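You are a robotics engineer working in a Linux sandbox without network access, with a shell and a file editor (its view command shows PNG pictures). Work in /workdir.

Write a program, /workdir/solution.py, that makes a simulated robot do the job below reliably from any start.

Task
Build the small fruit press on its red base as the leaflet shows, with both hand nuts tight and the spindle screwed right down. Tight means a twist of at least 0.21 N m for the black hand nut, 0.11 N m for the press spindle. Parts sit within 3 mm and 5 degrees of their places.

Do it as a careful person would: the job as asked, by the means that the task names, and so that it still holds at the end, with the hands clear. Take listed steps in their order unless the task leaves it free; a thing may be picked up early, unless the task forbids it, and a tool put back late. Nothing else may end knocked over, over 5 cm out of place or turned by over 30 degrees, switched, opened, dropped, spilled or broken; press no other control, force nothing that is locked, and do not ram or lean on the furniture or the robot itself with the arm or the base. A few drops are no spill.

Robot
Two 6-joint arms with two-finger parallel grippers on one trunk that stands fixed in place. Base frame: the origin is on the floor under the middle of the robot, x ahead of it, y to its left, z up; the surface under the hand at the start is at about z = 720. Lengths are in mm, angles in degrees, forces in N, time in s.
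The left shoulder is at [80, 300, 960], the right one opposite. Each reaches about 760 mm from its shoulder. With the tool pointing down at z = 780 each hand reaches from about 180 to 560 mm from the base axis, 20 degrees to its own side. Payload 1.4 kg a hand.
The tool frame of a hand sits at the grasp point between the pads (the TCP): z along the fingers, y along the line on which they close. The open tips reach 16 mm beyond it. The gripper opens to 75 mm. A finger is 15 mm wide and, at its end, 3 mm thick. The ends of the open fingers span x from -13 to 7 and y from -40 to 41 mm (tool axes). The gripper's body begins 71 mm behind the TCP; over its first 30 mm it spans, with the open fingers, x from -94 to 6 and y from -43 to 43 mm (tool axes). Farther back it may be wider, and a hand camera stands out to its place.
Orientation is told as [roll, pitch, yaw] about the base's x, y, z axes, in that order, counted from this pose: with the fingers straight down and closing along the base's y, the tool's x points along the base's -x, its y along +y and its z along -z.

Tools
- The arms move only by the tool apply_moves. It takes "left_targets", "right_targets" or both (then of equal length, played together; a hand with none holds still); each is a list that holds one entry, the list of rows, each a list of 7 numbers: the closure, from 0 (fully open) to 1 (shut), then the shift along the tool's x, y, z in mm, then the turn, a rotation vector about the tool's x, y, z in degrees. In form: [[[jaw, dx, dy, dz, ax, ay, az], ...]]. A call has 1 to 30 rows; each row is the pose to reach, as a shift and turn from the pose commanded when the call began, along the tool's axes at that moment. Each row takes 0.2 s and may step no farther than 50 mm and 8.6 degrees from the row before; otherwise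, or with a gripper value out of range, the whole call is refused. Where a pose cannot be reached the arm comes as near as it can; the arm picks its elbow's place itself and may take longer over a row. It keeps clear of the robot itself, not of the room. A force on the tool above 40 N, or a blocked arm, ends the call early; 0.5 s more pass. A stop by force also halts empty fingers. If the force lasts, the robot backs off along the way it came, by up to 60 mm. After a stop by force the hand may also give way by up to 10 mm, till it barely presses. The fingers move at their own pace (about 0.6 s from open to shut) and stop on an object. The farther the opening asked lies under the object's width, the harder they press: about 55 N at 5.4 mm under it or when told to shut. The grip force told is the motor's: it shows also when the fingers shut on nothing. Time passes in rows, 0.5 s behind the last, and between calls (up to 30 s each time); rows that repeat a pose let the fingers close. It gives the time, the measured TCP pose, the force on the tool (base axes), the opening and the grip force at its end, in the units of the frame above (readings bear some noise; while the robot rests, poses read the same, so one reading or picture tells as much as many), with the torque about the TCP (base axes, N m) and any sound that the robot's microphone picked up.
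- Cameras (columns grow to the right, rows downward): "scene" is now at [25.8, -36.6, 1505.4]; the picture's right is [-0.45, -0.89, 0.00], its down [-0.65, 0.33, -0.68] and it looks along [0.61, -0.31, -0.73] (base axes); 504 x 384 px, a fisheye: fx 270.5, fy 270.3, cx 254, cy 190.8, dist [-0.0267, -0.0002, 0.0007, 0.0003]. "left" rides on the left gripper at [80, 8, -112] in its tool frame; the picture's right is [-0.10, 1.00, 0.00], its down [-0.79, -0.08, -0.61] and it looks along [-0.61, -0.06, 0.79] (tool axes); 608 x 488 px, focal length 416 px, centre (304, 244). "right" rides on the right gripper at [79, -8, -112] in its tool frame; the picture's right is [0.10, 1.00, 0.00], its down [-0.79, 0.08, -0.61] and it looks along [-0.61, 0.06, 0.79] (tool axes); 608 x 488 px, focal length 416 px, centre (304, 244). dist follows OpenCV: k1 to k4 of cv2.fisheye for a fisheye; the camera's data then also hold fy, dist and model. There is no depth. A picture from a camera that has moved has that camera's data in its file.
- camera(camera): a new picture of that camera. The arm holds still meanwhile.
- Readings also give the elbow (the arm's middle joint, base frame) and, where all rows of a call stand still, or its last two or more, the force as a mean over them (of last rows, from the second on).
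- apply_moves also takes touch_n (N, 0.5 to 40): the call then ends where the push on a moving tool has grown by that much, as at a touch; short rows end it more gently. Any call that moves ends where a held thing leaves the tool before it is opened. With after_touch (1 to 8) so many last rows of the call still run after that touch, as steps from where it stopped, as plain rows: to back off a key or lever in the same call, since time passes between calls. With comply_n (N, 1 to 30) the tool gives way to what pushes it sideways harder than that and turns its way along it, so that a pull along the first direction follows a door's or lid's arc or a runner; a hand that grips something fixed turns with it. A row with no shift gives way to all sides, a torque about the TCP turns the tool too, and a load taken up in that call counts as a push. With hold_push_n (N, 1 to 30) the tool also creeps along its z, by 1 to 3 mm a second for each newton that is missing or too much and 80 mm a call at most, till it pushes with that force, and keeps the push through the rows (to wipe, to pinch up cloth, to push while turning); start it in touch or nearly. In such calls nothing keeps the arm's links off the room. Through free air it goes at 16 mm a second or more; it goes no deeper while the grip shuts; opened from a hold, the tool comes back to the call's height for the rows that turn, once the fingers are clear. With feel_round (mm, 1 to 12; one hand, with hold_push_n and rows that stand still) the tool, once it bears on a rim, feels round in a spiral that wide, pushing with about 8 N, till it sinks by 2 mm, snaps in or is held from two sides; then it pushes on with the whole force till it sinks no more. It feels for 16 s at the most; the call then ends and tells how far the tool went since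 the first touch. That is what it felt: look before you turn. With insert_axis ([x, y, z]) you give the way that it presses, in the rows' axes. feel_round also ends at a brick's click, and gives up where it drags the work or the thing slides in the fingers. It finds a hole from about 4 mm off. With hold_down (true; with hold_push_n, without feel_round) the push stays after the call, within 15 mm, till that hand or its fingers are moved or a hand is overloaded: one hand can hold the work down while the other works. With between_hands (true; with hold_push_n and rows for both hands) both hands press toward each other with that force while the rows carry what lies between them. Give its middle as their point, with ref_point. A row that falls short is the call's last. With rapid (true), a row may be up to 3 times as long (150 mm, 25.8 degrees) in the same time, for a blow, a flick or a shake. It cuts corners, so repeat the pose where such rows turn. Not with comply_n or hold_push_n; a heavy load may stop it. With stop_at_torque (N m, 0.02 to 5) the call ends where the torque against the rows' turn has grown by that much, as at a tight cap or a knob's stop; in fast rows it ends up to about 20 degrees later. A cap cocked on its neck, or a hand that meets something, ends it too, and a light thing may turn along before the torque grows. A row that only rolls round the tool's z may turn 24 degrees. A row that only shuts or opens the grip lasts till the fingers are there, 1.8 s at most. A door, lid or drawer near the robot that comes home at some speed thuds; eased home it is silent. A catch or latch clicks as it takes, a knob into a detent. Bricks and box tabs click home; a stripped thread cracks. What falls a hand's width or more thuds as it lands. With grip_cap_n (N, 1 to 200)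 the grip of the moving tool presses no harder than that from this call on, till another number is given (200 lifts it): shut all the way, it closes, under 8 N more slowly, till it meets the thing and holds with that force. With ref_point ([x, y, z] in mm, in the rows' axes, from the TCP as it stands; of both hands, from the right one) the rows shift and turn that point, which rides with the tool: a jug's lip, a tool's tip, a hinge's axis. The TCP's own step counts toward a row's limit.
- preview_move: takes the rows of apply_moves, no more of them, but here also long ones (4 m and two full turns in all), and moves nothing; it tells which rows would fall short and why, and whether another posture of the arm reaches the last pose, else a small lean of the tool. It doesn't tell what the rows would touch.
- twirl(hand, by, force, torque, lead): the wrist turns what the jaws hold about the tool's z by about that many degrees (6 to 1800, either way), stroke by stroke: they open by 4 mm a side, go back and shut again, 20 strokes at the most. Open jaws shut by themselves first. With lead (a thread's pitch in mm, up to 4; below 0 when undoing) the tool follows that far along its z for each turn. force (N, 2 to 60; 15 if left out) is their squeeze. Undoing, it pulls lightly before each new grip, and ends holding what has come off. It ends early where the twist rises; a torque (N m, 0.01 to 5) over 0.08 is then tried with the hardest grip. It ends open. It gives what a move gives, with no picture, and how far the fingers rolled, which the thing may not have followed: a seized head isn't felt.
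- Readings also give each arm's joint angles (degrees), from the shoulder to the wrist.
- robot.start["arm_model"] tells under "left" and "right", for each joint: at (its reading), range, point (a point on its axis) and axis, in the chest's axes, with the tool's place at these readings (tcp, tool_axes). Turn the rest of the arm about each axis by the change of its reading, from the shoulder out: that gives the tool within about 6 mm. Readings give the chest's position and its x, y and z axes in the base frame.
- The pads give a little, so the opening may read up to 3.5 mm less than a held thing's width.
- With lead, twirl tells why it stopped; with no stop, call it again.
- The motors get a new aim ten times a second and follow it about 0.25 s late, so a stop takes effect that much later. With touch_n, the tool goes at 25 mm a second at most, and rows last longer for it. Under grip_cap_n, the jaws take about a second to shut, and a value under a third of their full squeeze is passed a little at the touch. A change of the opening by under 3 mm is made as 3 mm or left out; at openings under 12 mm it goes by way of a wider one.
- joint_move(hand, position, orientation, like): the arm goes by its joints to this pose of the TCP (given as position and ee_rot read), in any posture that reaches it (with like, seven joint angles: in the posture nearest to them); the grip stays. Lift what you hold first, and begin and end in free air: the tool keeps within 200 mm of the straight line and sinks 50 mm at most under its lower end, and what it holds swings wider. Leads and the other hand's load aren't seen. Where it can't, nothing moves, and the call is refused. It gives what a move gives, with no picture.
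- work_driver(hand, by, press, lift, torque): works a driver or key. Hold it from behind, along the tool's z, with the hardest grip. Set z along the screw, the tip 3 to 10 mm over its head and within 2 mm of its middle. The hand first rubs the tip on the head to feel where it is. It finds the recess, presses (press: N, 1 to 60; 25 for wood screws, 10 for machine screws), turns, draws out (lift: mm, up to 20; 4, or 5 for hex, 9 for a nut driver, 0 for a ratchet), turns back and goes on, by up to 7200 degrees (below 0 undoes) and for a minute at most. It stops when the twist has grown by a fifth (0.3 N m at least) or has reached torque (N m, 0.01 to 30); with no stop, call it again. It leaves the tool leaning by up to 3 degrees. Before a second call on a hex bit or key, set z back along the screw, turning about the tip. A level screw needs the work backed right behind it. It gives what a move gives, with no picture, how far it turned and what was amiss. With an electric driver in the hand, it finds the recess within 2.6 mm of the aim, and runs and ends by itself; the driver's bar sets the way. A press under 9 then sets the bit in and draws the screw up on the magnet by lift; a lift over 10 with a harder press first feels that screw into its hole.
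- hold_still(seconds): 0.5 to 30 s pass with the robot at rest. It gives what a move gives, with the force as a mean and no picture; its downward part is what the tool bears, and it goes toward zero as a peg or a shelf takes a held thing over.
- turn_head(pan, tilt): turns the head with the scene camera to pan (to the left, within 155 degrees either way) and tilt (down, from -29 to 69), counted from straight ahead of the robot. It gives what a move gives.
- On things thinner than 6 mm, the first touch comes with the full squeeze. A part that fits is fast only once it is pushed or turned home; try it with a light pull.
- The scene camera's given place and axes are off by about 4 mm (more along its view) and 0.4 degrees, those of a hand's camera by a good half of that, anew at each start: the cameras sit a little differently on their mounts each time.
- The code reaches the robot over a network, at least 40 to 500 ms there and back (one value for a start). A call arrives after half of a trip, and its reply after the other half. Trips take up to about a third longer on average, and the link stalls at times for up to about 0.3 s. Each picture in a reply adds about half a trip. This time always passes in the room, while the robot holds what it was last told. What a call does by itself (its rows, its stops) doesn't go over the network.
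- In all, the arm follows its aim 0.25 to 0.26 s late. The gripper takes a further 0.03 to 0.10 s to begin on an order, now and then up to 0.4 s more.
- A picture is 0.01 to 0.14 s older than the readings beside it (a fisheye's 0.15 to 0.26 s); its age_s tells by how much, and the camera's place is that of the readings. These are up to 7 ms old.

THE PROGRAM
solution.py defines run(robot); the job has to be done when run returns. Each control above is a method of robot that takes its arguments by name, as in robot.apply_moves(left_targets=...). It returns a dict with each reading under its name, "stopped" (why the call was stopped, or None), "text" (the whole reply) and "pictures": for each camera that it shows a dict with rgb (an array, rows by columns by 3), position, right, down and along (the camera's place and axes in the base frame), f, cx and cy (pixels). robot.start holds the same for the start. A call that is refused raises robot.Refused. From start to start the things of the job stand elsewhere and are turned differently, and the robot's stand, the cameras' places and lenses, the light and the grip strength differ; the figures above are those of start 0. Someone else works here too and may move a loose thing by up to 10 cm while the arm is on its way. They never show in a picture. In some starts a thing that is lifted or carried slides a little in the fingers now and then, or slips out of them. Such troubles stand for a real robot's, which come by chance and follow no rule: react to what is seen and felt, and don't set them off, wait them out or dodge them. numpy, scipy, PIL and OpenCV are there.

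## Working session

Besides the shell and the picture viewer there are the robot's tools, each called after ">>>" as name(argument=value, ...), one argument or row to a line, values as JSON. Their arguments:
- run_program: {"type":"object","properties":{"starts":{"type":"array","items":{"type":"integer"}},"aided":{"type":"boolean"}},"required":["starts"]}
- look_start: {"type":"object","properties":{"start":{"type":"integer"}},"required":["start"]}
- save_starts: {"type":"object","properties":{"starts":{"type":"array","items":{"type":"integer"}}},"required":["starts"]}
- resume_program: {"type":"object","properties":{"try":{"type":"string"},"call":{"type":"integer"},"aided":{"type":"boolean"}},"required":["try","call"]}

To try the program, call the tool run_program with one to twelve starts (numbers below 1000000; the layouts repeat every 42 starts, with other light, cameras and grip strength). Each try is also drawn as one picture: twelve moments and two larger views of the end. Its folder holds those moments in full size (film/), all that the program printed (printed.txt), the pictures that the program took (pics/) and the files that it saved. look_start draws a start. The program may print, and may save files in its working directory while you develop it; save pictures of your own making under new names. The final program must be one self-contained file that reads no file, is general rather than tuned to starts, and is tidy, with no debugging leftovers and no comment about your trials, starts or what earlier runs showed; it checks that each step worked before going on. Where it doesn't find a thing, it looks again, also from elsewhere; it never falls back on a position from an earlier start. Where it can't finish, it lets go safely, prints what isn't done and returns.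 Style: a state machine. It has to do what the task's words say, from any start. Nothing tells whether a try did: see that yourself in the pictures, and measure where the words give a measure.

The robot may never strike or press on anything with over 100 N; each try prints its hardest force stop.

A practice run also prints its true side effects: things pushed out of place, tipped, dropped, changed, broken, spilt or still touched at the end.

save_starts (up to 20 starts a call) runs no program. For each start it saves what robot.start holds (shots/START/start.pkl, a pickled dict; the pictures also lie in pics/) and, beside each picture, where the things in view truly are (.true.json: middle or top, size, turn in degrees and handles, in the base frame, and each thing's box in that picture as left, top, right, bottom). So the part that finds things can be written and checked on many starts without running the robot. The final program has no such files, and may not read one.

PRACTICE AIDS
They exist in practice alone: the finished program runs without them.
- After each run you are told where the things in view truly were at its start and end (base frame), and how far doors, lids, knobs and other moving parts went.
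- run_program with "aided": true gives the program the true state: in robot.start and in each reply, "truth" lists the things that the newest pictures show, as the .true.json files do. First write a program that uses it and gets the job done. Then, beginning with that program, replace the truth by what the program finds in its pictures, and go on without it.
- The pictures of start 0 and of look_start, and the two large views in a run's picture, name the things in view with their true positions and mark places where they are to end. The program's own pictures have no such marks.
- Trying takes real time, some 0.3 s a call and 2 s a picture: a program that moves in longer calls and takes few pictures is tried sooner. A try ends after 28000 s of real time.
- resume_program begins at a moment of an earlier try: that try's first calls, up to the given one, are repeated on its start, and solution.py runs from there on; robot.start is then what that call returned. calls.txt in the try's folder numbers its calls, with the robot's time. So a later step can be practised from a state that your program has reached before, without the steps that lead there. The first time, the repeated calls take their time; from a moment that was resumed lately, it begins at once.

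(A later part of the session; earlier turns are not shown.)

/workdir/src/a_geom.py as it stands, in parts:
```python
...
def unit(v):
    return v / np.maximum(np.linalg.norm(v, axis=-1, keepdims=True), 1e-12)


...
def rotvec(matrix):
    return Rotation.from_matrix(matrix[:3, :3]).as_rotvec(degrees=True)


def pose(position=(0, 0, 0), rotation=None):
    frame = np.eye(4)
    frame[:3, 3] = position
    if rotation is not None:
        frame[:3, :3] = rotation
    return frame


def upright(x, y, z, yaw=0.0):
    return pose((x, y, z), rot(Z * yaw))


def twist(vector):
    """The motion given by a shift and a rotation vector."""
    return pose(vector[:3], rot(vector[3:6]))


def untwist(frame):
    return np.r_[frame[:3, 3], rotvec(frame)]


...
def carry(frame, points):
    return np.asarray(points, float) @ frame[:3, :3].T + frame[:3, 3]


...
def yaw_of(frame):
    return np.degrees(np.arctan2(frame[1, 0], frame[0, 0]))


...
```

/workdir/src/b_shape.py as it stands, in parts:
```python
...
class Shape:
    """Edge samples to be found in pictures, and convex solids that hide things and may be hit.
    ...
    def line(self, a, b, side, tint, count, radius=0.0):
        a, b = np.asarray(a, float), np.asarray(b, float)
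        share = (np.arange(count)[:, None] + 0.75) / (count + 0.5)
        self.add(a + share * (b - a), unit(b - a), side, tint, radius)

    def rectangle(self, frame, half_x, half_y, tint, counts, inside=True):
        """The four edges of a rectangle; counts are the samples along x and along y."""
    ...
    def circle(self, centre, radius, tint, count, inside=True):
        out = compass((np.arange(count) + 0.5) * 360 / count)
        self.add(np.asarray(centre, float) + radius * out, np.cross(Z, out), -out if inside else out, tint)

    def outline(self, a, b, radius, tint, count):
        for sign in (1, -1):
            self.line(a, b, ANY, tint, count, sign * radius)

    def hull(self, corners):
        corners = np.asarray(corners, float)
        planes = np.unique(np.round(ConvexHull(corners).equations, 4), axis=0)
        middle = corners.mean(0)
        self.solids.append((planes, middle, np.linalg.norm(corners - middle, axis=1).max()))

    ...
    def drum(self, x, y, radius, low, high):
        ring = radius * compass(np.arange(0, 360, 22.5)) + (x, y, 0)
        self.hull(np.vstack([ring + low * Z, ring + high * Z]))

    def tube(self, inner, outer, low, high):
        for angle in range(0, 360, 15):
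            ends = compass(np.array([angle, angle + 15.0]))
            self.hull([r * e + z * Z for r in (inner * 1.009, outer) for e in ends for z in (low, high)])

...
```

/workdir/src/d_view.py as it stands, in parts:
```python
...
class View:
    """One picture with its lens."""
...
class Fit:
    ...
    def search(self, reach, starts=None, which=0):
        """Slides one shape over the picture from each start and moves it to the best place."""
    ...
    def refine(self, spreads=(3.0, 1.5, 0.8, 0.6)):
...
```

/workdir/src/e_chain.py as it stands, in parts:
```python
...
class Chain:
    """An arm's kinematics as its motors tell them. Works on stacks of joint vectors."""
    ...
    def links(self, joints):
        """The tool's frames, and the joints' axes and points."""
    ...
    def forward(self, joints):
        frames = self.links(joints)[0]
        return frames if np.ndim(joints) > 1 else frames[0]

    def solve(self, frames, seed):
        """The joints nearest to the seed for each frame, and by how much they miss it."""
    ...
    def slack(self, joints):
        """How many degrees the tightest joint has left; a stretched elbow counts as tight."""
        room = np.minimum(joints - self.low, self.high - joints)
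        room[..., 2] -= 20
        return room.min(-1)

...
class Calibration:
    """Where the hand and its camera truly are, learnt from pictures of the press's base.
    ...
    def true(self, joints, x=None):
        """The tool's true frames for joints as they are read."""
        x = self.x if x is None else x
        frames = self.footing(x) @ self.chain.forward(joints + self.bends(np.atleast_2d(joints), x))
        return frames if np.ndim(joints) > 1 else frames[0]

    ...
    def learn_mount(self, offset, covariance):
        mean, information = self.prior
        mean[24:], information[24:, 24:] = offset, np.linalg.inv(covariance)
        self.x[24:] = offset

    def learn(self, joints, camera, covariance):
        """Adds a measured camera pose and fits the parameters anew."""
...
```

View /workdir/dev/m.png

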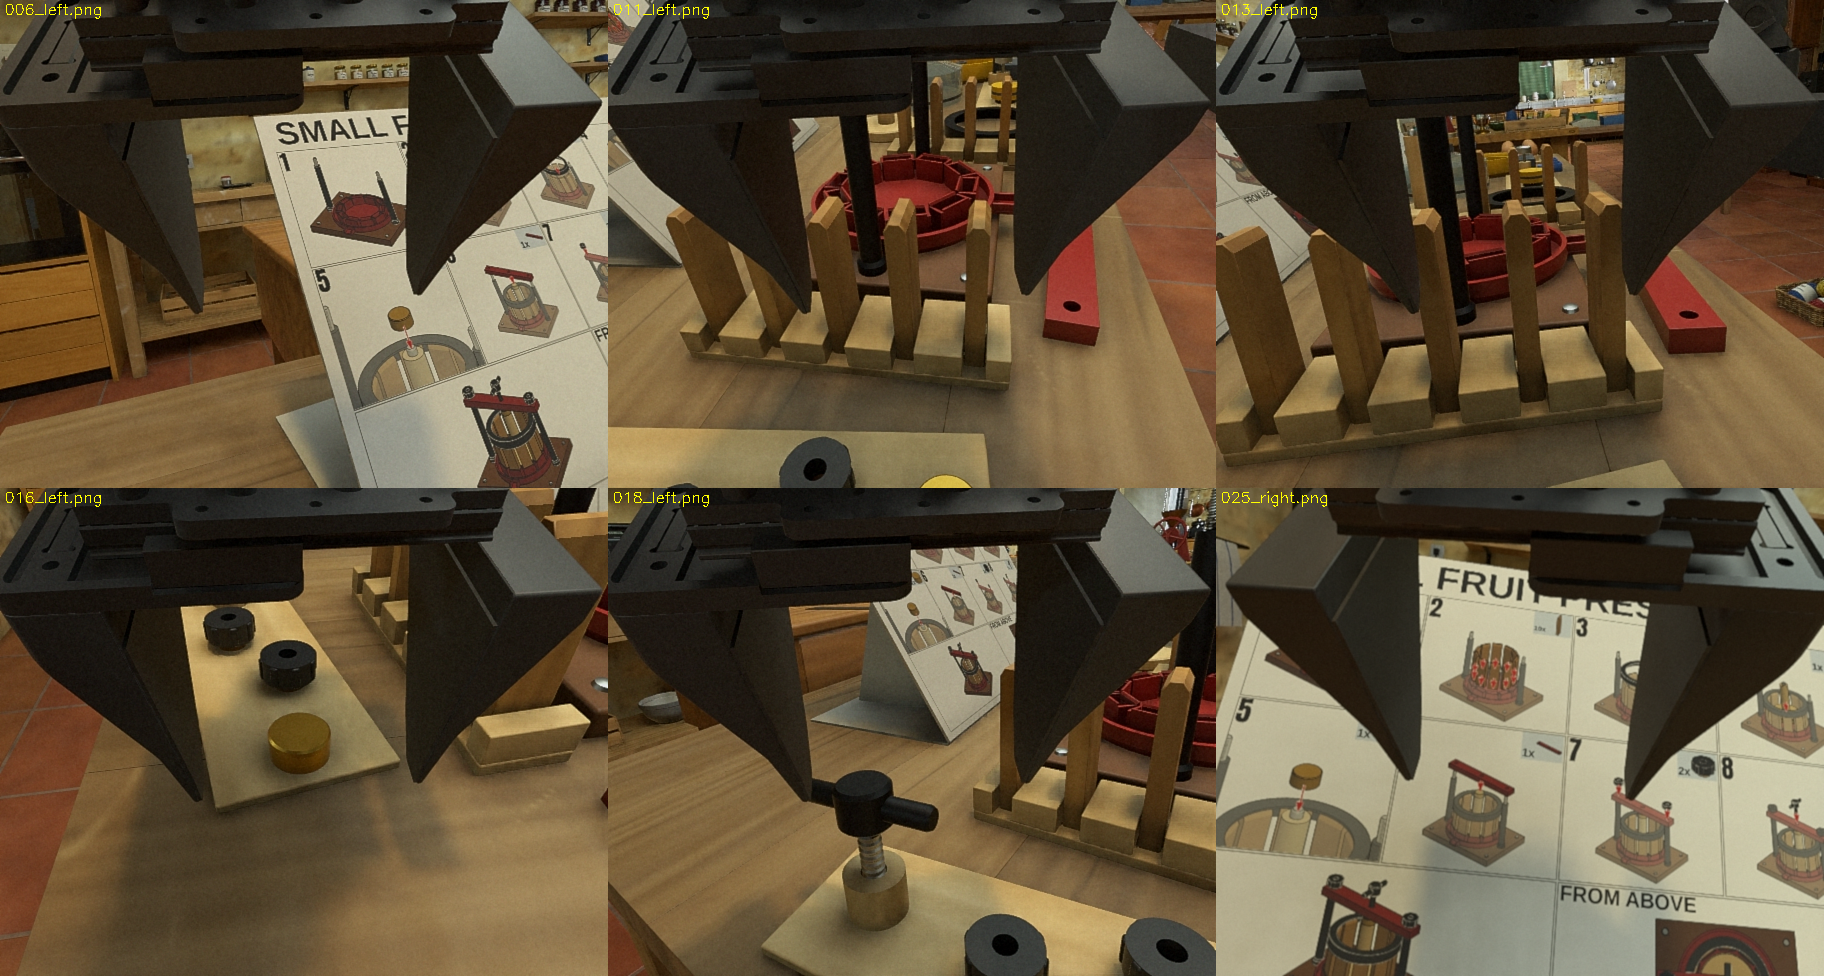

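View /workdir/dev/m2.png

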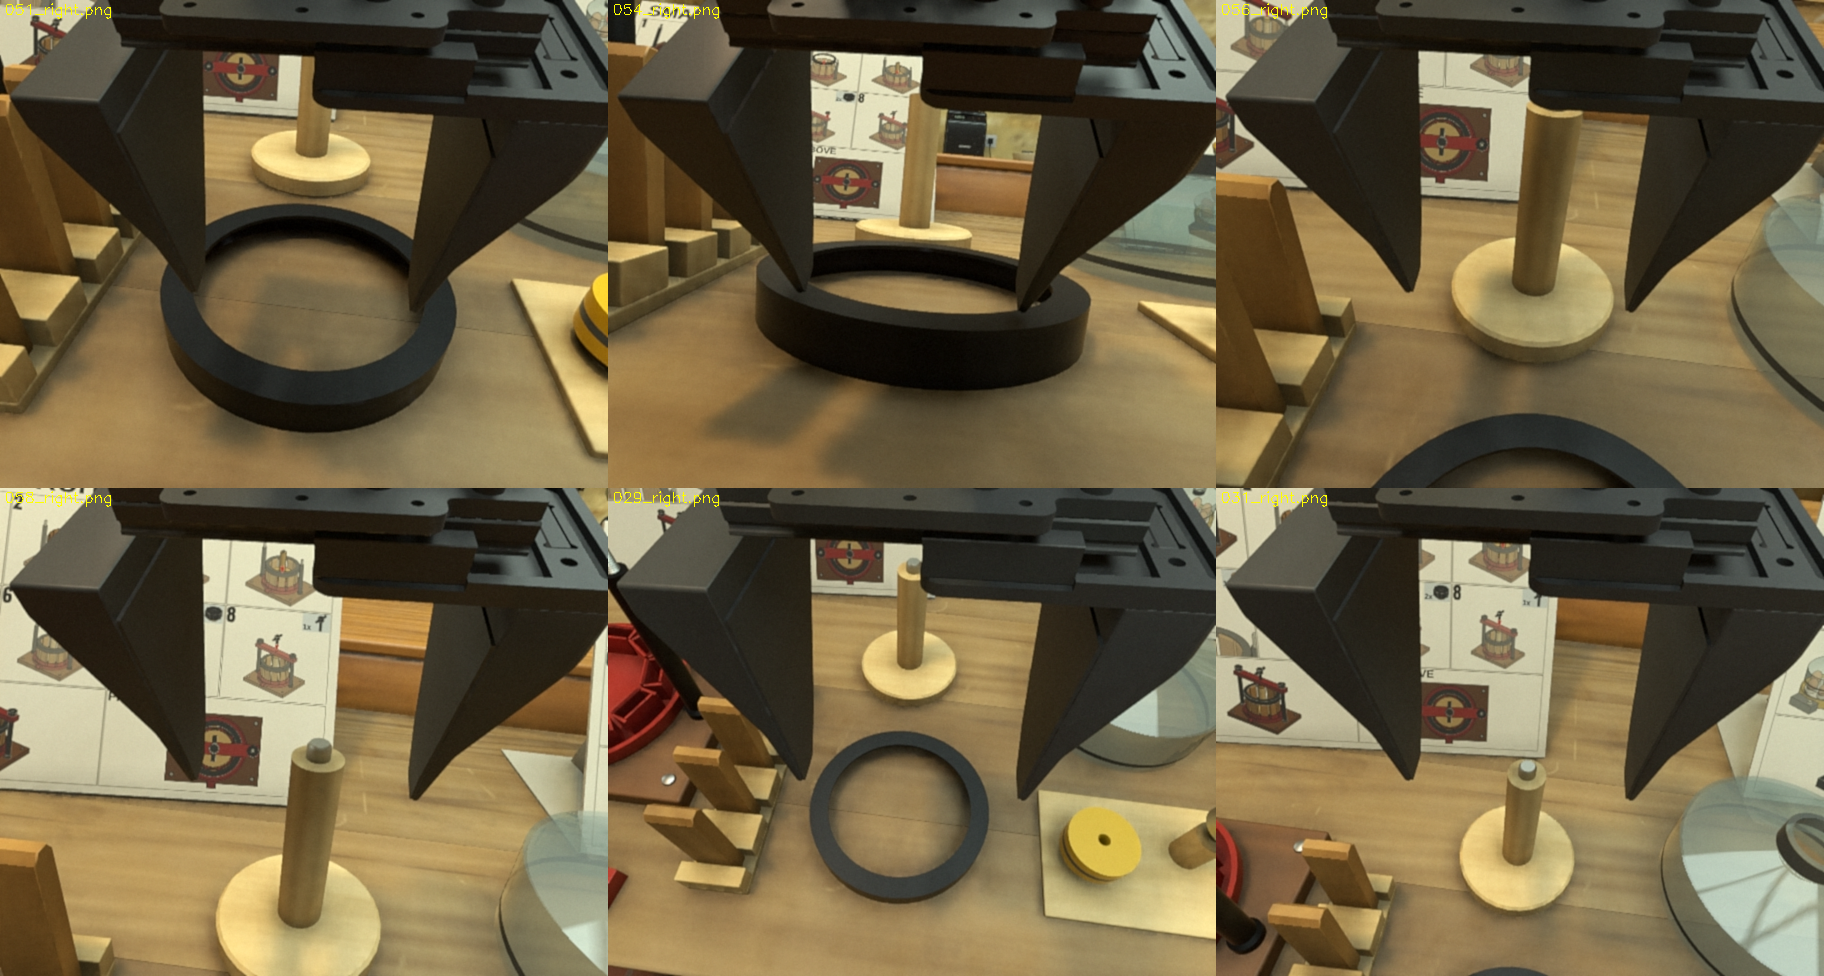

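```bash
cd /workdir && cat > src/c_parts.py <<'EOF'
# ---------------------------------------------------------------- the kit (each frame at the part's foot)

TABLE = 720.0
FLOOR = 25.8
POCKET_RADIUS = 64.6
POST = 106.0
SHOULDER = 175.7
STUD_TOP = 202.1


def make_base():
    shape = Shape()
    for angle in range(0, 360, 36):
        frame = upright(0, 0, 0, angle)
        out, along = frame[:3, 0], frame[:3, 1]
        for radius, way in ((54.7, 1), (57.3, -1), (71.9, 1), (74.4, -1)):
            shape.line(*carry(frame, [(radius, -15, 49), (radius, 15, 49)]), way * out, LIGHTER, 7)
        shape.line(*carry(frame, [(54.7, -15, FLOOR), (54.7, 15, FLOOR)]), Z, DARKER, 5)
        for sign, (width, way) in itertools.product((1, -1), ((15.75, 1), (18.65, -1))):
            ends = carry(frame, [(59, sign * width, 46.9), (71, sign * width, 46.9)])
            shape.line(*ends, sign * way * along, LIGHTER, 3)
        for sign in (1, -1):
            shape.box(frame @ pose((POCKET_RADIUS, sign * 17.2, 0)), 9, 1.45, 20, 46.9)
            shape.box(frame @ pose((POCKET_RADIUS + sign * 8.55, 0, 0)), 1.3, 15.75, 20, 49)
    shape.circle((0, 0, 37), 90, ANY, 72)
    shape.circle((0, 0, 37), 85.5, LIGHTER, 72, inside=False)
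    shape.tube(85.5, 90, 18, 37)
    shape.rectangle(pose((0, 0, 18)), 95, 125, ANY, (16, 20))
    shape.box(np.eye(4), 95, 125, 0, 18)
    for y in (POST, -POST):
        shape.outline((0, y, 28), (0, y, SHOULDER - 2), 8.7, DARKER, 22)
        shape.circle((0, y, SHOULDER), 8.7, DARKER, 12)
        shape.outline((0, y, SHOULDER + 3), (0, y, STUD_TOP - 2), 5, ANY, 5)
        shape.circle((0, y, STUD_TOP), 5, ANY, 8)
        shape.drum(0, y, 8.7, 18, SHOULDER)
        shape.drum(0, y, 5, SHOULDER, STUD_TOP)
    return shape


def make_fingers(opening):
    """The fingers' outline, as the hand's own camera sees it, in the tool's frame."""
    shape = Shape()
    for sign in (1, -1):
        tip, knee, root, back_tip, back_root = (
            (x, sign * (opening / 2 + y), z) for x, y, z in
            ((6.3, 2.4, 15), (6.3, 7.45, -12.67), (6.3, 22.26, -48), (-9.5, 0.5, 15), (-47, 1.75, -33)))
        shape.line(tip, knee, -sign * Y, DARKER, 10)
        shape.line(knee, root, -sign * Y, DARKER, 14)
        shape.line(back_tip, back_root, sign * Y, DARKER, 14)
    return shape


def finger_sections(opening):
    """For each finger, the corners of its cross-sections from the tip back."""
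    sections = ((15.5, -8.5, 2.4, 2.4), (-12.7, -31, 7.5, 4), (-48, -59, 22.3, 6), (-64, -70, 23, 6))
    return np.array([[[(x, sign * (opening / 2 + y), z) for x, y in ((6.3, 0), (6.3, front), (back, rear), (back, 0))]
                      for z, back, front, rear in sections] for sign in (1, -1)])


def make_gripper(opening):
    shape = Shape()
    for finger in finger_sections(opening):
        shape.hull(finger[:2].reshape(-1, 3))
        shape.hull(finger[1:].reshape(-1, 3))
    shape.box(pose((-42, 0, 0)), 52, 45, -100, -60)
    return shape
EOF
cat > dev/parts_p.py <<'EOF'
# parameterised part models for fitting dimensions
def G(d): return type('o',(),d)
PD=dict(
 stave=dict(t=6,w=15.5,h=100,bx=2.5,bz=94.5,fz=1.5),
 hoop=dict(ro=76.5,h=20,ri=60,zf=16,rs=72),
 plunger=dict(r=52,z0=2,z1=13,z2=15,r2=50,rs=12,zs=127,rp=6,h=139,rt=5),
 cap=dict(r=15,h=14,rt=14.3,z1=13.3),
 nut=dict(r=15.3,h=20,rt=15,z0=6,rb=10,rh=5),
 bar=dict(l=122,w=17,h=18,rh=5.5,rc=6),
 spindle=dict(h=74,r=14,z0=54,rs=6,zb=64,rb=6,l=36),
 holder=dict(r=15,h=26),
 rack=dict(l=105,w=22,h=26,zf=8,g=7,wb=22))
def p_stave(d,solids=True):
    g=G(d); s=Shape()
    for a in (1,-1):
        for b in (1,-1):
            s.line((a*g.t,b*g.w,g.fz),(a*g.t,b*g.w,g.bz),ANY,ANY,18)
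            s.line((a*g.t,b*g.w,g.bz),(a*g.bx,b*g.w,g.h),ANY,ANY,2)
        s.line((a*g.t,-g.w,g.bz),(a*g.t,g.w,g.bz),ANY,ANY,8); s.line((a*g.bx,-g.w,g.h),(a*g.bx,g.w,g.h),ANY,ANY,8); s.line((-g.bx,a*g.w,g.h),(g.bx,a*g.w,g.h),ANY,ANY,2)
    if solids: s.hull([(a*x,b*g.w,z) for a in (1,-1) for b in (1,-1) for x,z in ((g.t,0),(g.t,g.bz),(g.bx,g.h))])
    return s
def p_hoop(d,solids=True):
    g=G(d); s=Shape()
    s.circle((0,0,g.h),g.ro,ANY,60); s.circle((0,0,0),g.ro,ANY,60); s.circle((0,0,g.h),g.ri,ANY,60,False); s.circle((0,0,g.zf),g.ri,ANY,60,False); s.circle((0,0,0),g.rs,ANY,60,False)
    if solids: s.tube(g.ri,g.ro,g.zf,g.h); s.tube(g.rs,g.ro,0,g.h)
    return s
def p_plunger(d,solids=True):
    g=G(d); s=Shape()
    s.circle((0,0,g.z0),g.r,ANY,48); s.circle((0,0,g.z1),g.r,ANY,48); s.circle((0,0,g.z2),g.r2,ANY,48); s.circle((0,0,g.z2),g.rs,ANY,16); s.outline((0,0,g.z2),(0,0,g.zs),g.rs,ANY,24); s.circle((0,0,g.zs),g.rs,ANY,20)
    s.circle((0,0,g.zs),g.rp,ANY,12); s.outline((0,0,g.zs),(0,0,g.h),g.rp,ANY,4); s.circle((0,0,g.h),g.rt,ANY,12)
    if solids: s.drum(0,0,g.r,0,g.z1); s.drum(0,0,g.rs,g.z1,g.zs); s.drum(0,0,g.rp,g.zs,g.h-1)
    return s
def p_cap(d,solids=True):
    g=G(d); s=Shape()
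    s.circle((0,0,0),g.r,ANY,32); s.circle((0,0,g.h),g.rt,ANY,32); s.outline((0,0,0),(0,0,g.z1),g.r,ANY,5)
    if solids: s.drum(0,0,g.r,0,g.z1)
    return s
def p_nut(d,solids=True):
    g=G(d); s=Shape()
    s.circle((0,0,g.z0),g.r,ANY,32); s.circle((0,0,g.h),g.rt,ANY,32); s.outline((0,0,g.z0),(0,0,g.h),g.r,ANY,5); s.circle((0,0,g.h),g.rh,ANY,16); s.circle((0,0,0),g.rb,ANY,24)
    if solids: s.drum(0,0,g.r,g.z0,g.h); s.drum(0,0,g.rb,0,g.z0)
    return s
def p_bar(d,solids=True):
    g=G(d); s=Shape()
    s.rectangle(pose((0,0,g.h)),g.l,g.w,ANY,(40,8)); s.rectangle(pose((0,0,0)),g.l,g.w,ANY,(40,8))
    for x,r in ((106,g.rh),(-106,g.rh),(0,g.rc)): s.circle((x,0,g.h),r,ANY,16)
    if solids: s.box(np.eye(4),g.l,g.w,0,g.h)
    return s
def p_spindle(d,solids=True):
    g=G(d); s=Shape()
    s.circle((0,0,g.z0),g.r,ANY,32); s.circle((0,0,g.h),g.r,ANY,32); s.outline((0,0,g.z0),(0,0,g.h),g.r,ANY,6); s.outline((0,0,28),(0,0,g.z0),g.rs,ANY,8)
    for a in (1,-1):
        s.outline((0,a*g.r,g.zb),(0,a*(g.l-3),g.zb),g.rb,ANY,7); s.line((-1,a*g.l,g.zb),(1,a*g.l,g.zb),ANY,ANY,2)
    if solids: s.drum(0,0,g.r,g.z0,g.h); s.drum(0,0,g.rs,0,g.z0); s.hull([(g.rb*np.cos(t),y,g.zb+g.rb*np.sin(t)) for t in np.arange(12)*np.pi/6 for y in (-g.l+2,g.l-2)])
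    return s
def p_holder(d,solids=True):
    g=G(d); s=Shape()
    s.circle((0,0,0),g.r,ANY,32); s.circle((0,0,g.h),g.r,ANY,32); s.outline((0,0,0),(0,0,g.h),g.r,ANY,8)
    if solids: s.drum(0,0,g.r,0,g.h)
    return s
def p_rack(d,solids=True):
    g=G(d); s=Shape()
    e=[-g.l]+[43*k+a*g.g for k in range(-2,3) for a in (-1,1)]+[g.l]
    for lo,hi in zip(e[::2],e[1::2]):
        F=pose(((lo+hi)/2,0,0)); s.rectangle(F@pose((0,0,g.h)),(hi-lo)/2,g.wb,ANY,(5,8))
        if solids: s.box(F,(hi-lo)/2,g.wb,g.zf,g.h)
    s.rectangle(pose((0,0,0)),g.l,g.w,ANY,(30,8)); s.rectangle(pose((0,0,g.zf)),g.l,g.w,ANY,(30,8))
    if solids: s.box(np.eye(4),g.l,g.w,0,g.zf)
    return s
EOF
python3 - <<'EOF'
import pickle
s=pickle.load(open('/workdir/shots/0/start.pkl','rb'))
print(s.keys()); print(s['arm_model']['left']); p=s['pictures']['left']; print({k:v for k,v in p.items() if k!='rgb'})
L=pickle.load(open('/workdir/runs/007_start0/log.pkl','rb')); print(L[2].keys(), L[2]['text'])
EOF
head -c 1500 runs/008_start0/calls.txt
```

```text
dict_keys(['stopped', 'text', 't', 'left_position', 'left_ee_rot', 'left_wrist_force', 'left_moment', 'left_opening', 'left_grip_force', 'left_joint angles', 'left_elbow', 'right_position', 'right_ee_rot', 'right_wrist_force', 'right_moment', 'right_opening', 'right_grip_force', 'right_joint angles', 'right_elbow', 'chest position', 'chest axes', 'head pan, tilt', 'pictures', 'arm_model'])
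{'at': [0.22, 4.98, 0.0, 87.94, 86.86, 89.77, -0.14], 'range': [[-148.0, 173.0], [-88.0, 118.0], [0.0, 0.0], [2.0, 175.0], [-88.0, 88.0], [2.0, 178.0], [-118.0, 118.0]], 'point': [[60.0, 300.0, -40.9], [80.0, 299.9, 0.0], [80.0, 299.9, 0.0], [102.9, 299.8, 263.0], [350.7, 298.9, 310.4], [390.4, 298.8, 236.6], [351.1, 298.8, 201.1]], 'axis': [[0.0, 0.0, -1.0], [0.0038, 1.0, 0.0], [0.0, 0.0, 0.0], [0.0038, 1.0, 0.0], [0.0038, 1.0, 0.0], [1.0, -0.0038, 0.0036], [-0.0036, 0.004, 1.0]], 'slides': [False, False, False, False, False, False, False], 'tcp': [307.6, 298.5, 69.9], 'tool_axes': [[-1.0, 0.0062, -0.0037], [0.0062, 1.0, -0.004], [0.0036, -0.004, -1.0]]}
{'position': array([ 227.4,  307. , 1142.2]), 'right': array([ 0.1037,  0.9946, -0.0046]), 'down': array([ 0.7847, -0.0789,  0.6149]), 'along': array([ 0.6112, -0.0673, -0.7886]), 'f': 415.7, 'cx': 304.0, 'cy': 244.0, 'age_s': 0.047}
dict_keys(['stopped', 'text', 'taken', 'truth', 'pictures']) taken
1 1.5 s apply_moves
2 2.9 s apply_moves
3 3.9 s apply_moves
4 4.9 s apply_moves
5 6.0 s apply_moves
6 7.0 s apply_moves
7 8.0 s apply_moves
8 9.0 s apply_moves
9 10.0 s apply_moves
10 11.4 s apply_moves
11 12.4 s apply_moves
12 13.4 s apply_moves
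13 14.4 s apply_moves
14 15.5 s apply_moves
15 16.6 s apply_moves
16 17.6 s apply_moves
17 18.6 s apply_moves
18 19.6 s apply_moves
19 20.6 s apply_moves
20 21.7 s apply_moves
21 22.7 s apply_moves
22 23.7 s apply_moves
23 24.7 s apply_moves
24 25.7 s apply_moves
25 26.8 s apply_moves
26 27.9 s apply_moves
27 28.9 s apply_moves
28 29.9 s apply_moves
29 31.1 s apply_moves
30 32.2 s apply_moves
31 33.2 s apply_moves
32 34.7 s apply_moves
33 35.7 s apply_moves
34 36.8 s apply_moves
35 38.0 s apply_moves
36 39.0 s apply_moves
37 40.0 s apply_moves
38 41.2 s apply_moves
39 42.5 s apply_moves
40 43.5 s apply_moves
41 45.9 s apply_moves
42 47.7 s apply_moves
43 48.1 s camera
44 50.0 s apply_moves
45 50.4 s camera
46 52.6 s apply_moves
47 52.9 s camera
48 54.4 s apply_moves
49 54.7 s camera
```

```bash
cd /workdir && cat > src/f_arm.py <<'EOF'
# ---------------------------------------------------------------- the room as far as it is known, and the arms

class Trouble(Exception):
    """A step did not go as it should."""


class Thing:
    def __init__(self, name, shape, frame):
        self.name, self.shape, self.frame = name, shape, frame


class Room:
    """The things found so far. Whatever lies beyond the kit's area counts as occupied."""

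    def __init__(self, base):
        self.base = base
        self.things = [base]
        self.far, self.right, self.left = base.frame[0, 3] + 200, base.frame[1, 3] - 400, base.frame[1, 3] + 400

    def clearance(self, points, ignore=()):
        flat = points.reshape(-1, 3)
        x, y, z = flat.T
        least = np.maximum(np.minimum(self.far - x, np.minimum(self.left - y, y - self.right)), z - TABLE - 240)
        least = np.minimum(np.maximum(least, 260 - x), z - TABLE)
        for thing in self.things:
            if thing not in ignore:
                least = np.minimum(least, thing.shape.distance(carry(inv(thing.frame), flat), 90.0))
        return least.reshape(points.shape[:-1])


def heading(yaw, tilt):
    """The tool's orientation: leaning forward by tilt, with forward turned left by yaw."""
    return rot(Z * yaw) @ rot(-Y * tilt) @ DOWNWARD


def between(a, b, shares):
    """Frames on the straight way from a to b."""
    turn = rotvec(inv(a) @ b)
    return np.array([pose(a[:3, 3] + s * (b[:3, 3] - a[:3, 3]), a[:3, :3] @ rot(s * turn)) for s in shares])


def apart(a, b):
    step = untwist(inv(a) @ b)
    return np.linalg.norm(step[:3]), np.linalg.norm(step[3:])


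def hand_balls(opening):
    """Balls (x, y, z, radius) that stand for the hand in collision checks, in the tool's frame."""
    balls = []
    for finger in finger_sections(opening):
        for near, far, count in zip(finger, finger[1:], (5, 3, 2)):
            for share in np.arange(count) / count:
                ring = near + share * (far - near)
                steps = np.linspace(0, 1, 3 if count == 5 else 6)[:, None]
                for a, b in ((0, 3), (1, 2)):
                    balls += [(*point, 0.0) for point in ring[a] + steps * (ring[b] - ring[a])]
    balls += [(x, y, -78, 16) for x in np.linspace(-80, -6, 5) for y in np.linspace(-33, 33, 5)]
    balls += [(-44, 0, -115, 40), (-44, 0, -150, 40), (0, 0, -130, 18), (30, 0, -130, 18), (58, 0, -125, 18),
              (84, 0, -118, 20)]
    return np.array(balls)


class Arm:
    """One arm. Frames are true ones unless they are called read or aim."""

    def __init__(self, robot, side, room):
        self.robot, self.side, self.room = robot, side, room
        self.chain = Chain(robot.start, side)
        self.note(robot.start)
        self.aim = self.read
        self.calibration = Calibration(self.chain, inv(self.read) @ View(robot.start["pictures"][side]).told,
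                                       room.base.frame)
        self.closure = 0.0
        self.load = self.in_hand = None

    def note(self, reply):
        self.reply = reply
        rotation = Rotation.from_euler("xyz", reply[self.side + "_ee_rot"], degrees=True).as_matrix() @ DOWNWARD
        self.joints = np.delete(reply[self.side + "_joint angles"], 2)
        self.place(pose(reply[self.side + "_position"], rotation))
        self.opening = reply[self.side + "_opening"]
        self.force = np.array(reply[self.side + "_wrist_force"])
        self.moment = np.array(reply[self.side + "_moment"])

    def place(self, read):
        self.read = read
        self.joints = self.chain.solve(read, self.joints)[0]

    @property
    def tool(self):
        return self.calibration.true(self.joints)

    @property
    def eye(self):
        return self.tool @ self.calibration.mount()

    def look(self):
        view = View(self.robot.camera(camera=self.side)["pictures"][self.side])
        self.place(view.told @ inv(self.calibration.told_mount))
        return view

    def bearing(self, point):
        """The direction from the shoulder to a point."""
        x, y = (point - self.chain.points[0])[:2]
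        return np.degrees(np.arctan2(y, x))

    def reach(self, frames, slack=3.0):
        """The joints for each frame, and whether they reach it with some room to spare."""
        joints, miss = self.calibration.joints(frames, self.chain.rest)
        return joints, (miss < 0.2) & (self.chain.slack(joints) > slack)

    def clearance(self, joints, opening=None, ignore=(), laden=True):
        """For each joint vector, how far the hand, the forearm and the load stay from the room's things."""
        joints = np.atleast_2d(joints)
        balls = hand_balls(self.opening if opening is None else opening)
        if self.load and laden:
            skin = carry(self.in_hand, self.load.shape.points)
            balls = np.vstack([balls, np.c_[skin, np.zeros(len(skin))]])
        tools, pivots = self.calibration.true(joints), self.chain.links(joints)[2]
        points = balls[:, :3] @ tools[:, :3, :3].transpose(0, 2, 1) + tools[:, None, :3, 3]
        forearm = pivots[:, 3:4] + np.linspace(0, 0.6, 4)[:, None] * (pivots[:, 2:3] - pivots[:, 3:4])
        points = np.concatenate([points, forearm, pivots[:, 4:]], 1)
        radii = np.r_[balls[:, 3], [45.0] * 6]
        return (self.room.clearance(points, (self.load, *ignore)) - radii).min(1)

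    def play(self, reads, **options):
        """Runs rows to these poses as they are to be read, and tells why it stopped, if it did."""
        for first in range(0, len(reads), 20):
            chunk = reads[first:first + 20]
            rows = [[self.closure, *untwist(inv(self.aim) @ frame).tolist()] for frame in chunk]
            self.note(self.robot.apply_moves(**{self.side + "_targets": [rows]}, **options))
            self.aim = chunk[-1]
            if self.reply["stopped"] or "out of reach" in self.reply["text"]:
                self.aim = self.read
                return self.reply["stopped"] or "out of reach"
        return None

    def reads_of(self, frames):
        joints, miss = self.calibration.joints(frames, self.joints)
        if np.max(miss) > 0.5:
            raise Trouble(f"the {self.side} arm can't reach there")
        return self.chain.forward(joints)

    def glide(self, goal, pace=25.0, **options):
        """Goes straight from the present aim to the goal, by at most pace mm a row."""
        goal = self.reads_of(goal)
        shift, turn = apart(self.aim, goal)
        count = int(max(shift / pace, turn / 7.0)) + 1
        return self.play(between(self.aim, goal, np.arange(1, count + 1) / count), **options)

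    def go(self, goal, pace=25.0):
        """Goes straight to the goal through free air."""
        self.aim = self.read
        stop = self.glide(goal, pace)
        if stop:
            raise Trouble(f"the {self.side} arm was stopped: {stop}")

    def route(self, goal):
        """The joint path to the goal that keeps best clear of the room, of those tried."""
        start, best = self.joints, (-np.inf, None)
        ends = self.clearance([start, goal])
        lifts = [np.zeros(6)] + [np.array([0, -1.0, 0, 0.5, 0, 0]) * k for k in (7, 14, 24)]
        lifts += [np.array([0, -1.5, 0.8, 0.5, 0, 0]) * k for k in (10, 20)]
        for first, last in sorted(itertools.product(lifts, lifts), key=lambda pair: np.abs(pair).sum()):
            corners = np.clip([start, start + first, goal + last, goal], self.chain.low + 1, self.chain.high - 1)
            path = np.vstack([np.linspace(a, b, int(np.abs((b - a) * (1, 1, 1, .5, .5, .4)).max() / 1.5) + 2)
                              for a, b in zip(corners, corners[1:])])
            places = self.chain.forward(path)[:, :3, 3]
            gone = np.r_[0, np.cumsum(np.linalg.norm(np.diff(places, axis=0), axis=1))]
            wanted = np.minimum(25, np.minimum(ends[0] + 0.15 * gone, ends[1] + 0.15 * (gone[-1] - gone)) - 2)
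            spare = (self.clearance(path) - wanted).min()
            if spare > best[0]:
                best = spare, path
            if spare >= 0:
                break
        if best[0] < -15:
            raise Trouble(f"no clear way for the {self.side} arm")
        return best[1]

    def travel(self, goal):
        """Goes to the goal's joints, speeding up and slowing down smoothly."""
        path = self.route(goal)
        frames = self.chain.forward(path)
        steps = np.array([apart(a, b) for a, b in zip(frames, frames[1:])]) / ((36 if self.load else 46), 8.0)
        gone = np.r_[0, np.cumsum(steps.max(1) + 1e-9)]
        count = int(gone[-1]) + 3
        pace = np.minimum(1, np.minimum(np.arange(count) + 1, count - np.arange(count)) / 3.0)
        marks = np.cumsum(pace) / pace.sum() * gone[-1]
        rows = np.array([np.interp(marks, gone, column) for column in path.T]).T
        self.aim = self.read
        stop = self.play(self.chain.forward(rows))
        if stop:
            raise Trouble(f"the {self.side} arm was stopped: {stop}")

    def set_opening(self, opening, **options):
        self.closure = float(np.clip(1 - opening / 75.0, 0, 1))
        self.play([self.aim] * 2, **options)

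    def viewpoint(self, point, yaw, tilt, distance):
        """The tool's frame from which the camera sees the point, beside the fingers, at this distance."""
        spot = self.calibration.mount()[:3, 3] + distance * unit(np.array([-0.38, 0, 1]))
        rotation = heading(self.bearing(point) + yaw, tilt)
        return pose(point - rotation @ spot, rotation)

    def screens(self, ignore=()):
        """Everything that may hide something from the hand's camera."""
        back = inv(self.eye)
        found = [(make_gripper(self.opening), inv(self.calibration.mount()), 2.0)]
        return found + [(thing.shape, back @ thing.frame, 1.5) for thing in self.room.things
                        if thing not in ignore and thing is not self.load]

    def park(self):
        outward = np.sign(self.chain.points[0, 1])
        self.travel(self.reach(pose((240, outward * 480, TABLE + 310), heading(outward * 45, 10)))[0])

    def find_mount(self, view):
        mount = self.calibration.told_mount
        fit = Fit(view, [make_fingers(self.opening)], lambda x: [inv(mount @ twist(x))], [2, 2, 3, 0.2, 0.2, 0.2])
        fit.search(20)
        fit.refine((4, 2, 1, 0.6))
        return fit

    def sight_base(self, view):
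        """Measures the camera's pose from the base in the view and learns from it."""
        base, eye = self.room.base, self.eye
        doubt = self.calibration.doubt(self.joints)
        fit = Fit(view, [base.shape], lambda x: [inv(eye @ twist(x)) @ base.frame], 3 * doubt, self.screens([base]))
        if doubt[3:].max() > 0.5:
            fit.search(70, [(0, 0, 0, 0, 0, roll) for roll in doubt[5] * np.linspace(-2, 2, 5)])
            fit.refine((5, 3))
        fit.refine()
        if fit.found[0] >= 60 and fit.share[0] > 0.65:
            self.calibration.learn(self.joints, eye @ twist(fit.x), 4 * fit.covariance)
        return fit

    def calibrate(self):
        centre = self.room.base.frame[:3, 3] + 60 * Z
        frames = [self.viewpoint(centre, yaw, tilt, distance) for yaw in range(-80, 81, 20)
                  for tilt in (5, 15, 25, 35, 45) for distance in (300, 360, 420)]
        joints, good = self.reach(frames, 6.0)
        joints = joints[good]
        clearances = self.clearance(joints)
        for attempt in range(9):
            safe = joints[clearances > (40 if attempt < 3 else 30)]
            doubts = [np.linalg.norm(self.calibration.doubt(q) / Calibration.SCATTER) for q in safe]
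            self.travel(safe[np.argmax(doubts)] if attempt else safe[np.abs(safe - self.chain.rest).sum(1).argmin()])
            view = self.look()
            if attempt < 3:
                mount = self.find_mount(view)
                LOG('mount', mount.x, mount.share)
                if attempt == 0:
                    self.calibration.learn_mount(mount.x, 4 * mount.covariance)
            fit = self.sight_base(view)
            LOG('cal', self.side, self.joints, 'doubt', max(doubts), 'x', fit.x, fit.found, fit.share)


EOF
cat > dev/devlog.py <<'EOF'
import pickle as _pk, time as _tm
np.set_printoptions(precision=2,suppress=True,linewidth=220)
_T0=_tm.time()
def LOG(*a):
    with open('log.txt','a') as f: print('%.0f'%(_tm.time()-_T0),*[round(float(x),2) if isinstance(x,(float,np.floating)) else x for x in a],file=f)
def DUMP(name,o): _pk.dump(o,open(name,'wb'))
EOF
cat > dev/e1.py <<'EOF'
def find_base(view,shape):
    f=Fit(view,[shape],lambda x:[inv(view.told)@upright(470+x[0],-40+x[1],TABLE,x[2])],[100,100,10])
    f.search(40,[(0,0,a) for a in range(-12,13,4)]); f.refine((1.5,0.8,0.6)); return view.told@f.scene(f.x)[0]
KIND={'oak stave':'stave','iron hoop':'hoop','wooden plunger':'plunger','brass thrust cap':'cap','black hand nut':'nut','red crossbar':'bar','press spindle':'spindle'}
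def run(robot):
    robot.turn_head(pan=-5,tilt=58)
    B=make_base(); W=find_base(View(robot.start['pictures']['scene']),B)
    room=Room(Thing('base',B,W)); room.far=720;room.right=-480
    arms={s:Arm(robot,s,room) for s in ('left','right')}
    for a in arms.values(): a.park()
    r=robot.camera(camera='scene'); W=find_base(View(r['pictures']['scene']),B); room.base.frame[:]=W; LOG(W[:3,3],yaw_of(W))
    for t in r['truth']:
        if t['name'] in KIND:
            k=KIND[t['name']]; room.things.append(Thing(k,globals()['p_'+k](PD[k]),upright(*t['centre'][:2],t['foot_top_z'][0],t['yaw'])))
    LOG([t.name for t in room.things])
    out=[]
    for s,a in arms.items():
        a.calibrate(); LOG(a.calibration.x)
        st=sorted([t for t in room.things if t.name=='stave' and (t.frame[1,3]>0)==(s=='left')],key=lambda t:t.frame[0,3])
        tg=[st[1],st[3]]+[t for t in room.things if t.name in (('cap','nut','spindle') if s=='left' else ('hoop','plunger','bar'))]
        for t in tg:
            c=carry(t.frame,t.shape.points.mean(0)); n=0
            for yaw,tilt,d in ((0,15,230),(-50,35,200),(50,35,200),(0,45,170),(0,30,280),(0,45,240)):
                d+=70*(t.name in('hoop','plunger','bar','stave'))
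                q,ok=a.reach(a.viewpoint(c,yaw,tilt,d))
                if ok and a.clearance(q)[0]>15 and n<4:
                    a.travel(q); v=a.look(); n+=1
                    out.append((s,t.name,t.frame,v.rgb.astype('u1'),a.eye,a.calibration.mount(),a.opening)); LOG(t.name,yaw,tilt,d)
        # settling test
        for k in range(6):
            g=pose((430+15*(k%3),(-30 if s=='left' else -90)+20*(k%2),960-8*k),heading(a.bearing(W[:3,3])+10*k-20,28))
            a.travel(a.reach(g)[0]); e=[]
            for i in range(6):
                e.append(np.round(a.tool[:3,3]-g[:3,3],1).tolist()); a.go(g)
            LOG('settle',e)
        a.park()
    DUMP('views.pkl',(out,[(t.name,t.frame) for t in room.things]))
EOF
cat > mk.sh <<'EOF'
#!/bin/bash
# mk.sh extra-files... : builds solution.py from src/*.py and dev extras
cd /workdir; cat src/*.py "$@" > solution.py; python3 -m pyflakes solution.py 2>/dev/null | head; python3 -m py_compile solution.py
EOF
chmod +x mk.sh; ./mk.sh dev/devlog.py dev/parts_p.py dev/e1.py; python3 - <<'EOF'
import pickle
L=pickle.load(open('/workdir/runs/007_start0/log.pkl','rb')); print(type(L[1]['truth']), [t['name'] for t in L[1]['truth']])
EOF
```

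```text
<class 'list'> ['brass thrust cap', 'oak stave', 'oak stave', 'iron hoop', 'oak stave', 'oak stave', 'wooden plunger', 'oak stave', 'oak stave', 'oak stave', 'oak stave', 'oak stave', 'oak stave', 'red crossbar', 'black hand nut', 'black hand nut']
```

```bash
cd /workdir && python3 - <<'EOF'
import json,glob,pickle
for f in sorted(glob.glob('shots/*/pics/000_*.true.json')):
    for t in json.load(open(f))['things']:
        if 'spindle' in t['name'] or 'rack' in t['name']: print(f[6:22],t['name'],t['centre'],t['size'],t['yaw'],t['foot_top_z'])
for r in ('005_start0','006_start0'):
  for e in pickle.load(open(f'runs/{r}/log.pkl','rb')):
    for t in e.get('truth',[]):
        if 'spindle' in t['name'] or 'rack' in t['name']: print(r,t)
EOF
```

```text
15/pics/000_left press spindle [646.0, 251.0, 763.0] [28.0, 72.0, 74.0] -91.0 [726.0, 800.0]
15/pics/000_righ press spindle [646.0, 251.0, 763.0] [28.0, 72.0, 74.0] -91.0 [726.0, 800.0]
15/pics/000_scen press spindle [646.0, 251.0, 763.0] [28.0, 72.0, 74.0] -91.0 [726.0, 800.0]
17/pics/000_left press spindle [553.0, 237.0, 763.0] [28.0, 72.0, 74.0] -94.0 [726.0, 800.0]
17/pics/000_righ press spindle [553.0, 237.0, 763.0] [28.0, 72.0, 74.0] -94.0 [726.0, 800.0]
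17/pics/000_scen press spindle [553.0, 237.0, 763.0] [28.0, 72.0, 74.0] -94.0 [726.0, 800.0]
```

```bash
cd /workdir && python3 - <<'EOF'
s=open('dev/e1.py').read()
s=s.replace("    LOG([t.name for t in room.things])","    room.things.append(Thing('spindle',p_spindle(PD['spindle']),upright(574,245,726,-81)))\n    LOG([t.name for t in room.things])")
open('dev/e1.py','w').write(s)
EOF
./mk.sh dev/devlog.py dev/parts_p.py dev/e1.py
```

```text
(no output)
```

>>> run_program(
  starts=[0],
  aided=true,
)

```text
start 0: the program crashed; ended at 257 s after 146 calls; force stops 0; side effects: none; picture: runs/009_start0/film.png
truly, at the start (base frame, mm): brass thrust cap middle [391.0, 213.0, 733.0], turned -81.0 degrees; oak stave middle [388.0, 108.0, 778.0], turned 3.0 degrees; oak stave middle [431.0, 110.0, 778.0], turned 3.0 degrees; iron hoop middle [404.0, -368.0, 730.0], turned -100.0 degrees; oak stave middle [474.0, 112.0, 778.0], turned 3.0 degrees; oak stave middle [517.0, 114.0, 778.0], turned 3.0 degrees; wooden plunger middle [575.0, -355.0, 789.0], turned -92.0 degrees; oak stave middle [383.0, -233.0, 778.0], turned 1.0 degrees; oak stave middle [426.0, -232.0, 778.0], turned 1.0 degrees; oak stave middle [560.0, 116.0, 778.0], turned 3.0 degrees; oak stave middle [469.0, -231.0, 778.0], turned 1.0 degrees; oak stave middle [512.0, -230.0, 778.0], turned 1.0 degrees; oak stave middle [340.0, -234.0, 778.0], turned 1.0 degrees; red crossbar middle [316.0, -37.0, 729.0], turned -95.0 degrees; black hand nut middle [452.0, 211.0, 736.0], turned -81.0 degrees; black hand nut middle [505.0, 244.0, 736.0], turned -81.0 degrees
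truly, at the end (base frame, mm): brass thrust cap middle [391.0, 213.0, 733.0], turned -81.0 degrees; oak stave middle [388.0, 108.0, 778.0], turned 3.0 degrees; oak stave middle [431.0, 110.0, 778.0], turned 3.0 degrees; iron hoop middle [404.0, -368.0, 730.0], turned -100.0 degrees; oak stave middle [474.0, 112.0, 778.0], turned 3.0 degrees; oak stave middle [517.0, 114.0, 778.0], turned 3.0 degrees; wooden plunger middle [575.0, -355.0, 789.0], turned -92.0 degrees; oak stave middle [383.0, -233.0, 778.0], turned 1.0 degrees; oak stave middle [426.0, -232.0, 778.0], turned 1.0 degrees; oak stave middle [560.0, 116.0, 778.0], turned 3.0 degrees; oak stave middle [469.0, -231.0, 778.0], turned 1.0 degrees; oak stave middle [512.0, -230.0, 778.0], turned 1.0 degrees; oak stave middle [340.0, -234.0, 778.0], turned 1.0 degrees; red crossbar middle [316.0, -37.0, 729.0], turned -95.0 degrees; black hand nut middle [452.0, 211.0, 736.0], turned -81.0 degrees; black hand nut middle [505.0, 244.0, 736.0], turned -81.0 degrees
Traceback (most recent call last):
  File "solution.py", line 955, in run
    a.travel(q); v=a.look(); n+=1
    ~~~~~~~~^^^
  File "solution.py", line 789, in travel
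    raise Trouble(f"the {self.side} arm was stopped: {stop}")
<run_path>.Trouble: the right arm was stopped: out of reach
```

```bash
cd /workdir && cat runs/009_start0/log.txt; tail -5 runs/009_start0/calls.txt
```

```text
5 [467.31 -55.2  720.  ] 0.55
5 ['base', 'cap', 'stave', 'stave', 'hoop', 'stave', 'stave', 'plunger', 'stave', 'stave', 'stave', 'stave', 'stave', 'stave', 'bar', 'nut', 'nut', 'spindle']
10 mount [ 1.77  1.85 -0.66 -0.08  0.01 -0.06] [0.97]
11 cal left [42.25  5.46 94.03 55.61 90.69  1.21] doubt 77.61 x [-2.01 -4.31 -9.92 -0.04 -1.17  2.45] [677] [0.92]
15 mount [ 1.77  1.88 -0.71 -0.05  0.   -0.09] [0.76]
15 cal left [ 71.99  50.92  52.28  77.11 135.09  91.06] doubt 19.81 x [-5.87 -6.03  4.1   0.6   0.8   0.87] [540] [0.88]
22 mount [ 1.7   1.81 -0.51 -0.05  0.03 -0.08] [0.78]
23 cal left [ 10.43  44.53  62.69  72.88  45.34 -90.92] doubt 11.28 x [ 2.34  2.95 -3.44 -0.24  0.27  0.43] [482] [0.85]
29 cal left [ 42.07   7.93 130.36  -3.04  90.5    0.81] doubt 7.76 x [ 0.53 -1.45 -1.08 -0.19 -0.02  0.22] [571] [0.89]
34 cal left [ 71.9   50.64  53.06  76.87 134.61  90.91] doubt 5.14 x [-2.4  -2.49  0.39 -0.15  0.3   0.11] [534] [0.88]
39 cal left [ 44.34 -23.63 143.71  15.39  92.86   2.26] doubt 4.98 x [-1.11 -0.42 -0.16  0.06 -0.28  0.17] [567] [0.88]
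46 cal left [ 10.17  45.5   61.89  73.09  44.73 -91.75] doubt 4.5 x [ 1.32  2.73 -0.74  0.24 -0.07 -0.14] [473] [0.84]
53 cal left [ 71.71  49.92  53.69  77.17 134.26  90.9 ] doubt 4.18 x [-1.4  -1.51  0.33 -0.16  0.25  0.09] [535] [0.88]
58 cal left [ 44.03 -23.36 144.03  14.53  92.65   2.07] doubt 4.12 x [-1.03 -0.25  0.33 -0.02 -0.18  0.11] [555] [0.87]
58 [ -0.58  -0.05   0.1   -0.08  -0.09  -3.25   0.21   0.23   0.26  -0.07  -0.08   0.19   0.     0.09   0.33   0.26   0.04  -0.   -10.05   1.04  -0.34   0.22  -0.21   0.28   1.96   1.69  -1.63  -0.33  -0.05  -0.06]
60 stave 0 15 300
63 stave 50 35 270
65 stave 0 45 240
67 stave 0 30 350
69 stave 0 15 300
71 stave 0 45 240
72 stave 0 30 350
74 stave 0 45 310
76 cap 0 15 230
78 cap 0 30 280
79 nut 0 15 230
81 nut 0 45 170
83 nut 0 30 280
84 nut 0 15 230
86 nut 0 45 170
88 nut 0 30 280
90 nut 0 45 240
92 spindle 0 15 230
94 spindle 50 35 200
96 spindle 0 45 170
97 spindle 0 30 280
102 settle [[-1.4, 1.8, 9.9], [-0.8, 0.9, -3.6], [1.6, -0.5, -0.6], [0.3, 0.3, -4.3], [-0.3, -0.2, -0.3], [-0.2, -0.2, -0.4]]
106 settle [[-1.7, -1.7, 2.2], [-0.4, 0.6, 2.6], [0.9, -0.4, 0.9], [1.0, -0.1, -1.1], [-1.0, 1.0, -3.5], [1.5, 1.0, 1.9]]
111 settle [[0.2, 1.1, 2.8], [0.5, -0.3, 0.6], [0.5, -0.6, 0.9], [0.2, 0.6, -2.1], [-1.0, -0.2, -3.4], [0.8, -0.4, -1.1]]
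115 settle [[-2.3, 0.6, 7.6], [0.1, -0.8, 1.5], [0.4, -0.6, -2.1], [0.4, -0.2, -2.0], [-0.3, 0.4, -1.3], [0.1, -0.0, -1.7]]
119 settle [[-0.3, 1.4, 5.0], [0.6, -1.2, 0.2], [0.1, 0.4, -3.1], [-0.4, -0.0, -2.1], [0.5, -0.8, 1.4], [-0.0, -0.4, 0.3]]
123 settle [[-1.2, -1.9, 4.8], [0.6, 1.3, 0.1], [-0.1, 0.1, 0.5], [-0.8, -0.9, -0.3], [0.8, 0.9, -1.5], [1.4, -0.0, -0.9]]
133 mount [ 0.23  0.01 -0.73  0.09  0.01 -0.04] [0.97]
133 cal right [32.29 10.21 81.18 73.52 90.54  1.66] doubt 76.4 x [ 3.29  1.88 -7.28  2.93 -1.86 -3.59] [653] [0.89]
138 mount [ 0.3  -0.05 -0.78  0.05 -0.01 -0.06] [0.89]
138 cal right [ -4.59  34.09  80.87  70.7   45.76 -98.56] doubt 17.84 x [-5.59 -1.26  1.03 -0.52  0.18 -0.08] [468] [0.84]
143 mount [ 0.28  0.02 -0.88  0.09 -0.03 -0.07] [0.83]
144 cal right [ 67.17 -20.87 139.45  32.73 125.62  46.88] doubt 11.21 x [-1.17 -5.52 -1.9  -0.19  0.14 -0.83] [538] [0.84]
149 cal right [ 66.79  36.86  76.85  71.22 134.79  98.  ] doubt 8.0 x [ 0.4  -5.7   1.62 -0.11 -0.35 -0.49] [499] [0.86]
153 cal right [ 33.29  -6.54 144.6   -2.55  92.16   1.54] doubt 5.67 x [ 0.39  0.13  1.32 -0.38  0.13 -0.08] [527] [0.85]
158 cal right [ 39.25  39.3   59.94  74.14 103.62  67.38] doubt 5.03 x [ 0.17  1.12  0.47  0.14 -0.08  0.26] [575] [0.93]
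163 cal right [ -2.26 -24.71 141.62  33.34  56.17 -43.66] doubt 4.66 x [-0.5  -0.18  0.38 -0.31 -0.16 -0.11] [475] [0.78]
168 cal right [ 75.48   9.1  111.12  53.55 134.88  81.88] doubt 4.27 x [-0.84 -3.1  -0.88 -0.39 -0.09 -0.35] [522] [0.85]
173 cal right [ 30.86  43.52  50.99  80.97  87.13 -39.99] doubt 4.18 x [0.29 2.67 0.94 0.42 0.12 0.05] [621] [0.95]
173 [ 1.28  0.4  -0.71  3.28  3.57 -0.55 -0.04  0.09  0.4   0.13  0.25  0.08  0.    0.01 -0.    0.15 -0.13 -0.    2.7   1.49 -1.5  -0.16 -0.21  0.14  1.04 -0.09 -1.1  -0.04 -0.33 -0.06]
175 stave 0 15 300
178 stave -50 35 270
181 stave 50 35 270
183 stave 0 30 350
185 stave 0 15 300
187 stave -50 35 270
190 stave 50 35 270
192 stave 0 45 240
193 hoop 0 15 300
142 251.9 s apply_moves
143 252.2 s camera
144 254.7 s apply_moves
145 255.0 s camera
146 256.8 s apply_moves
```

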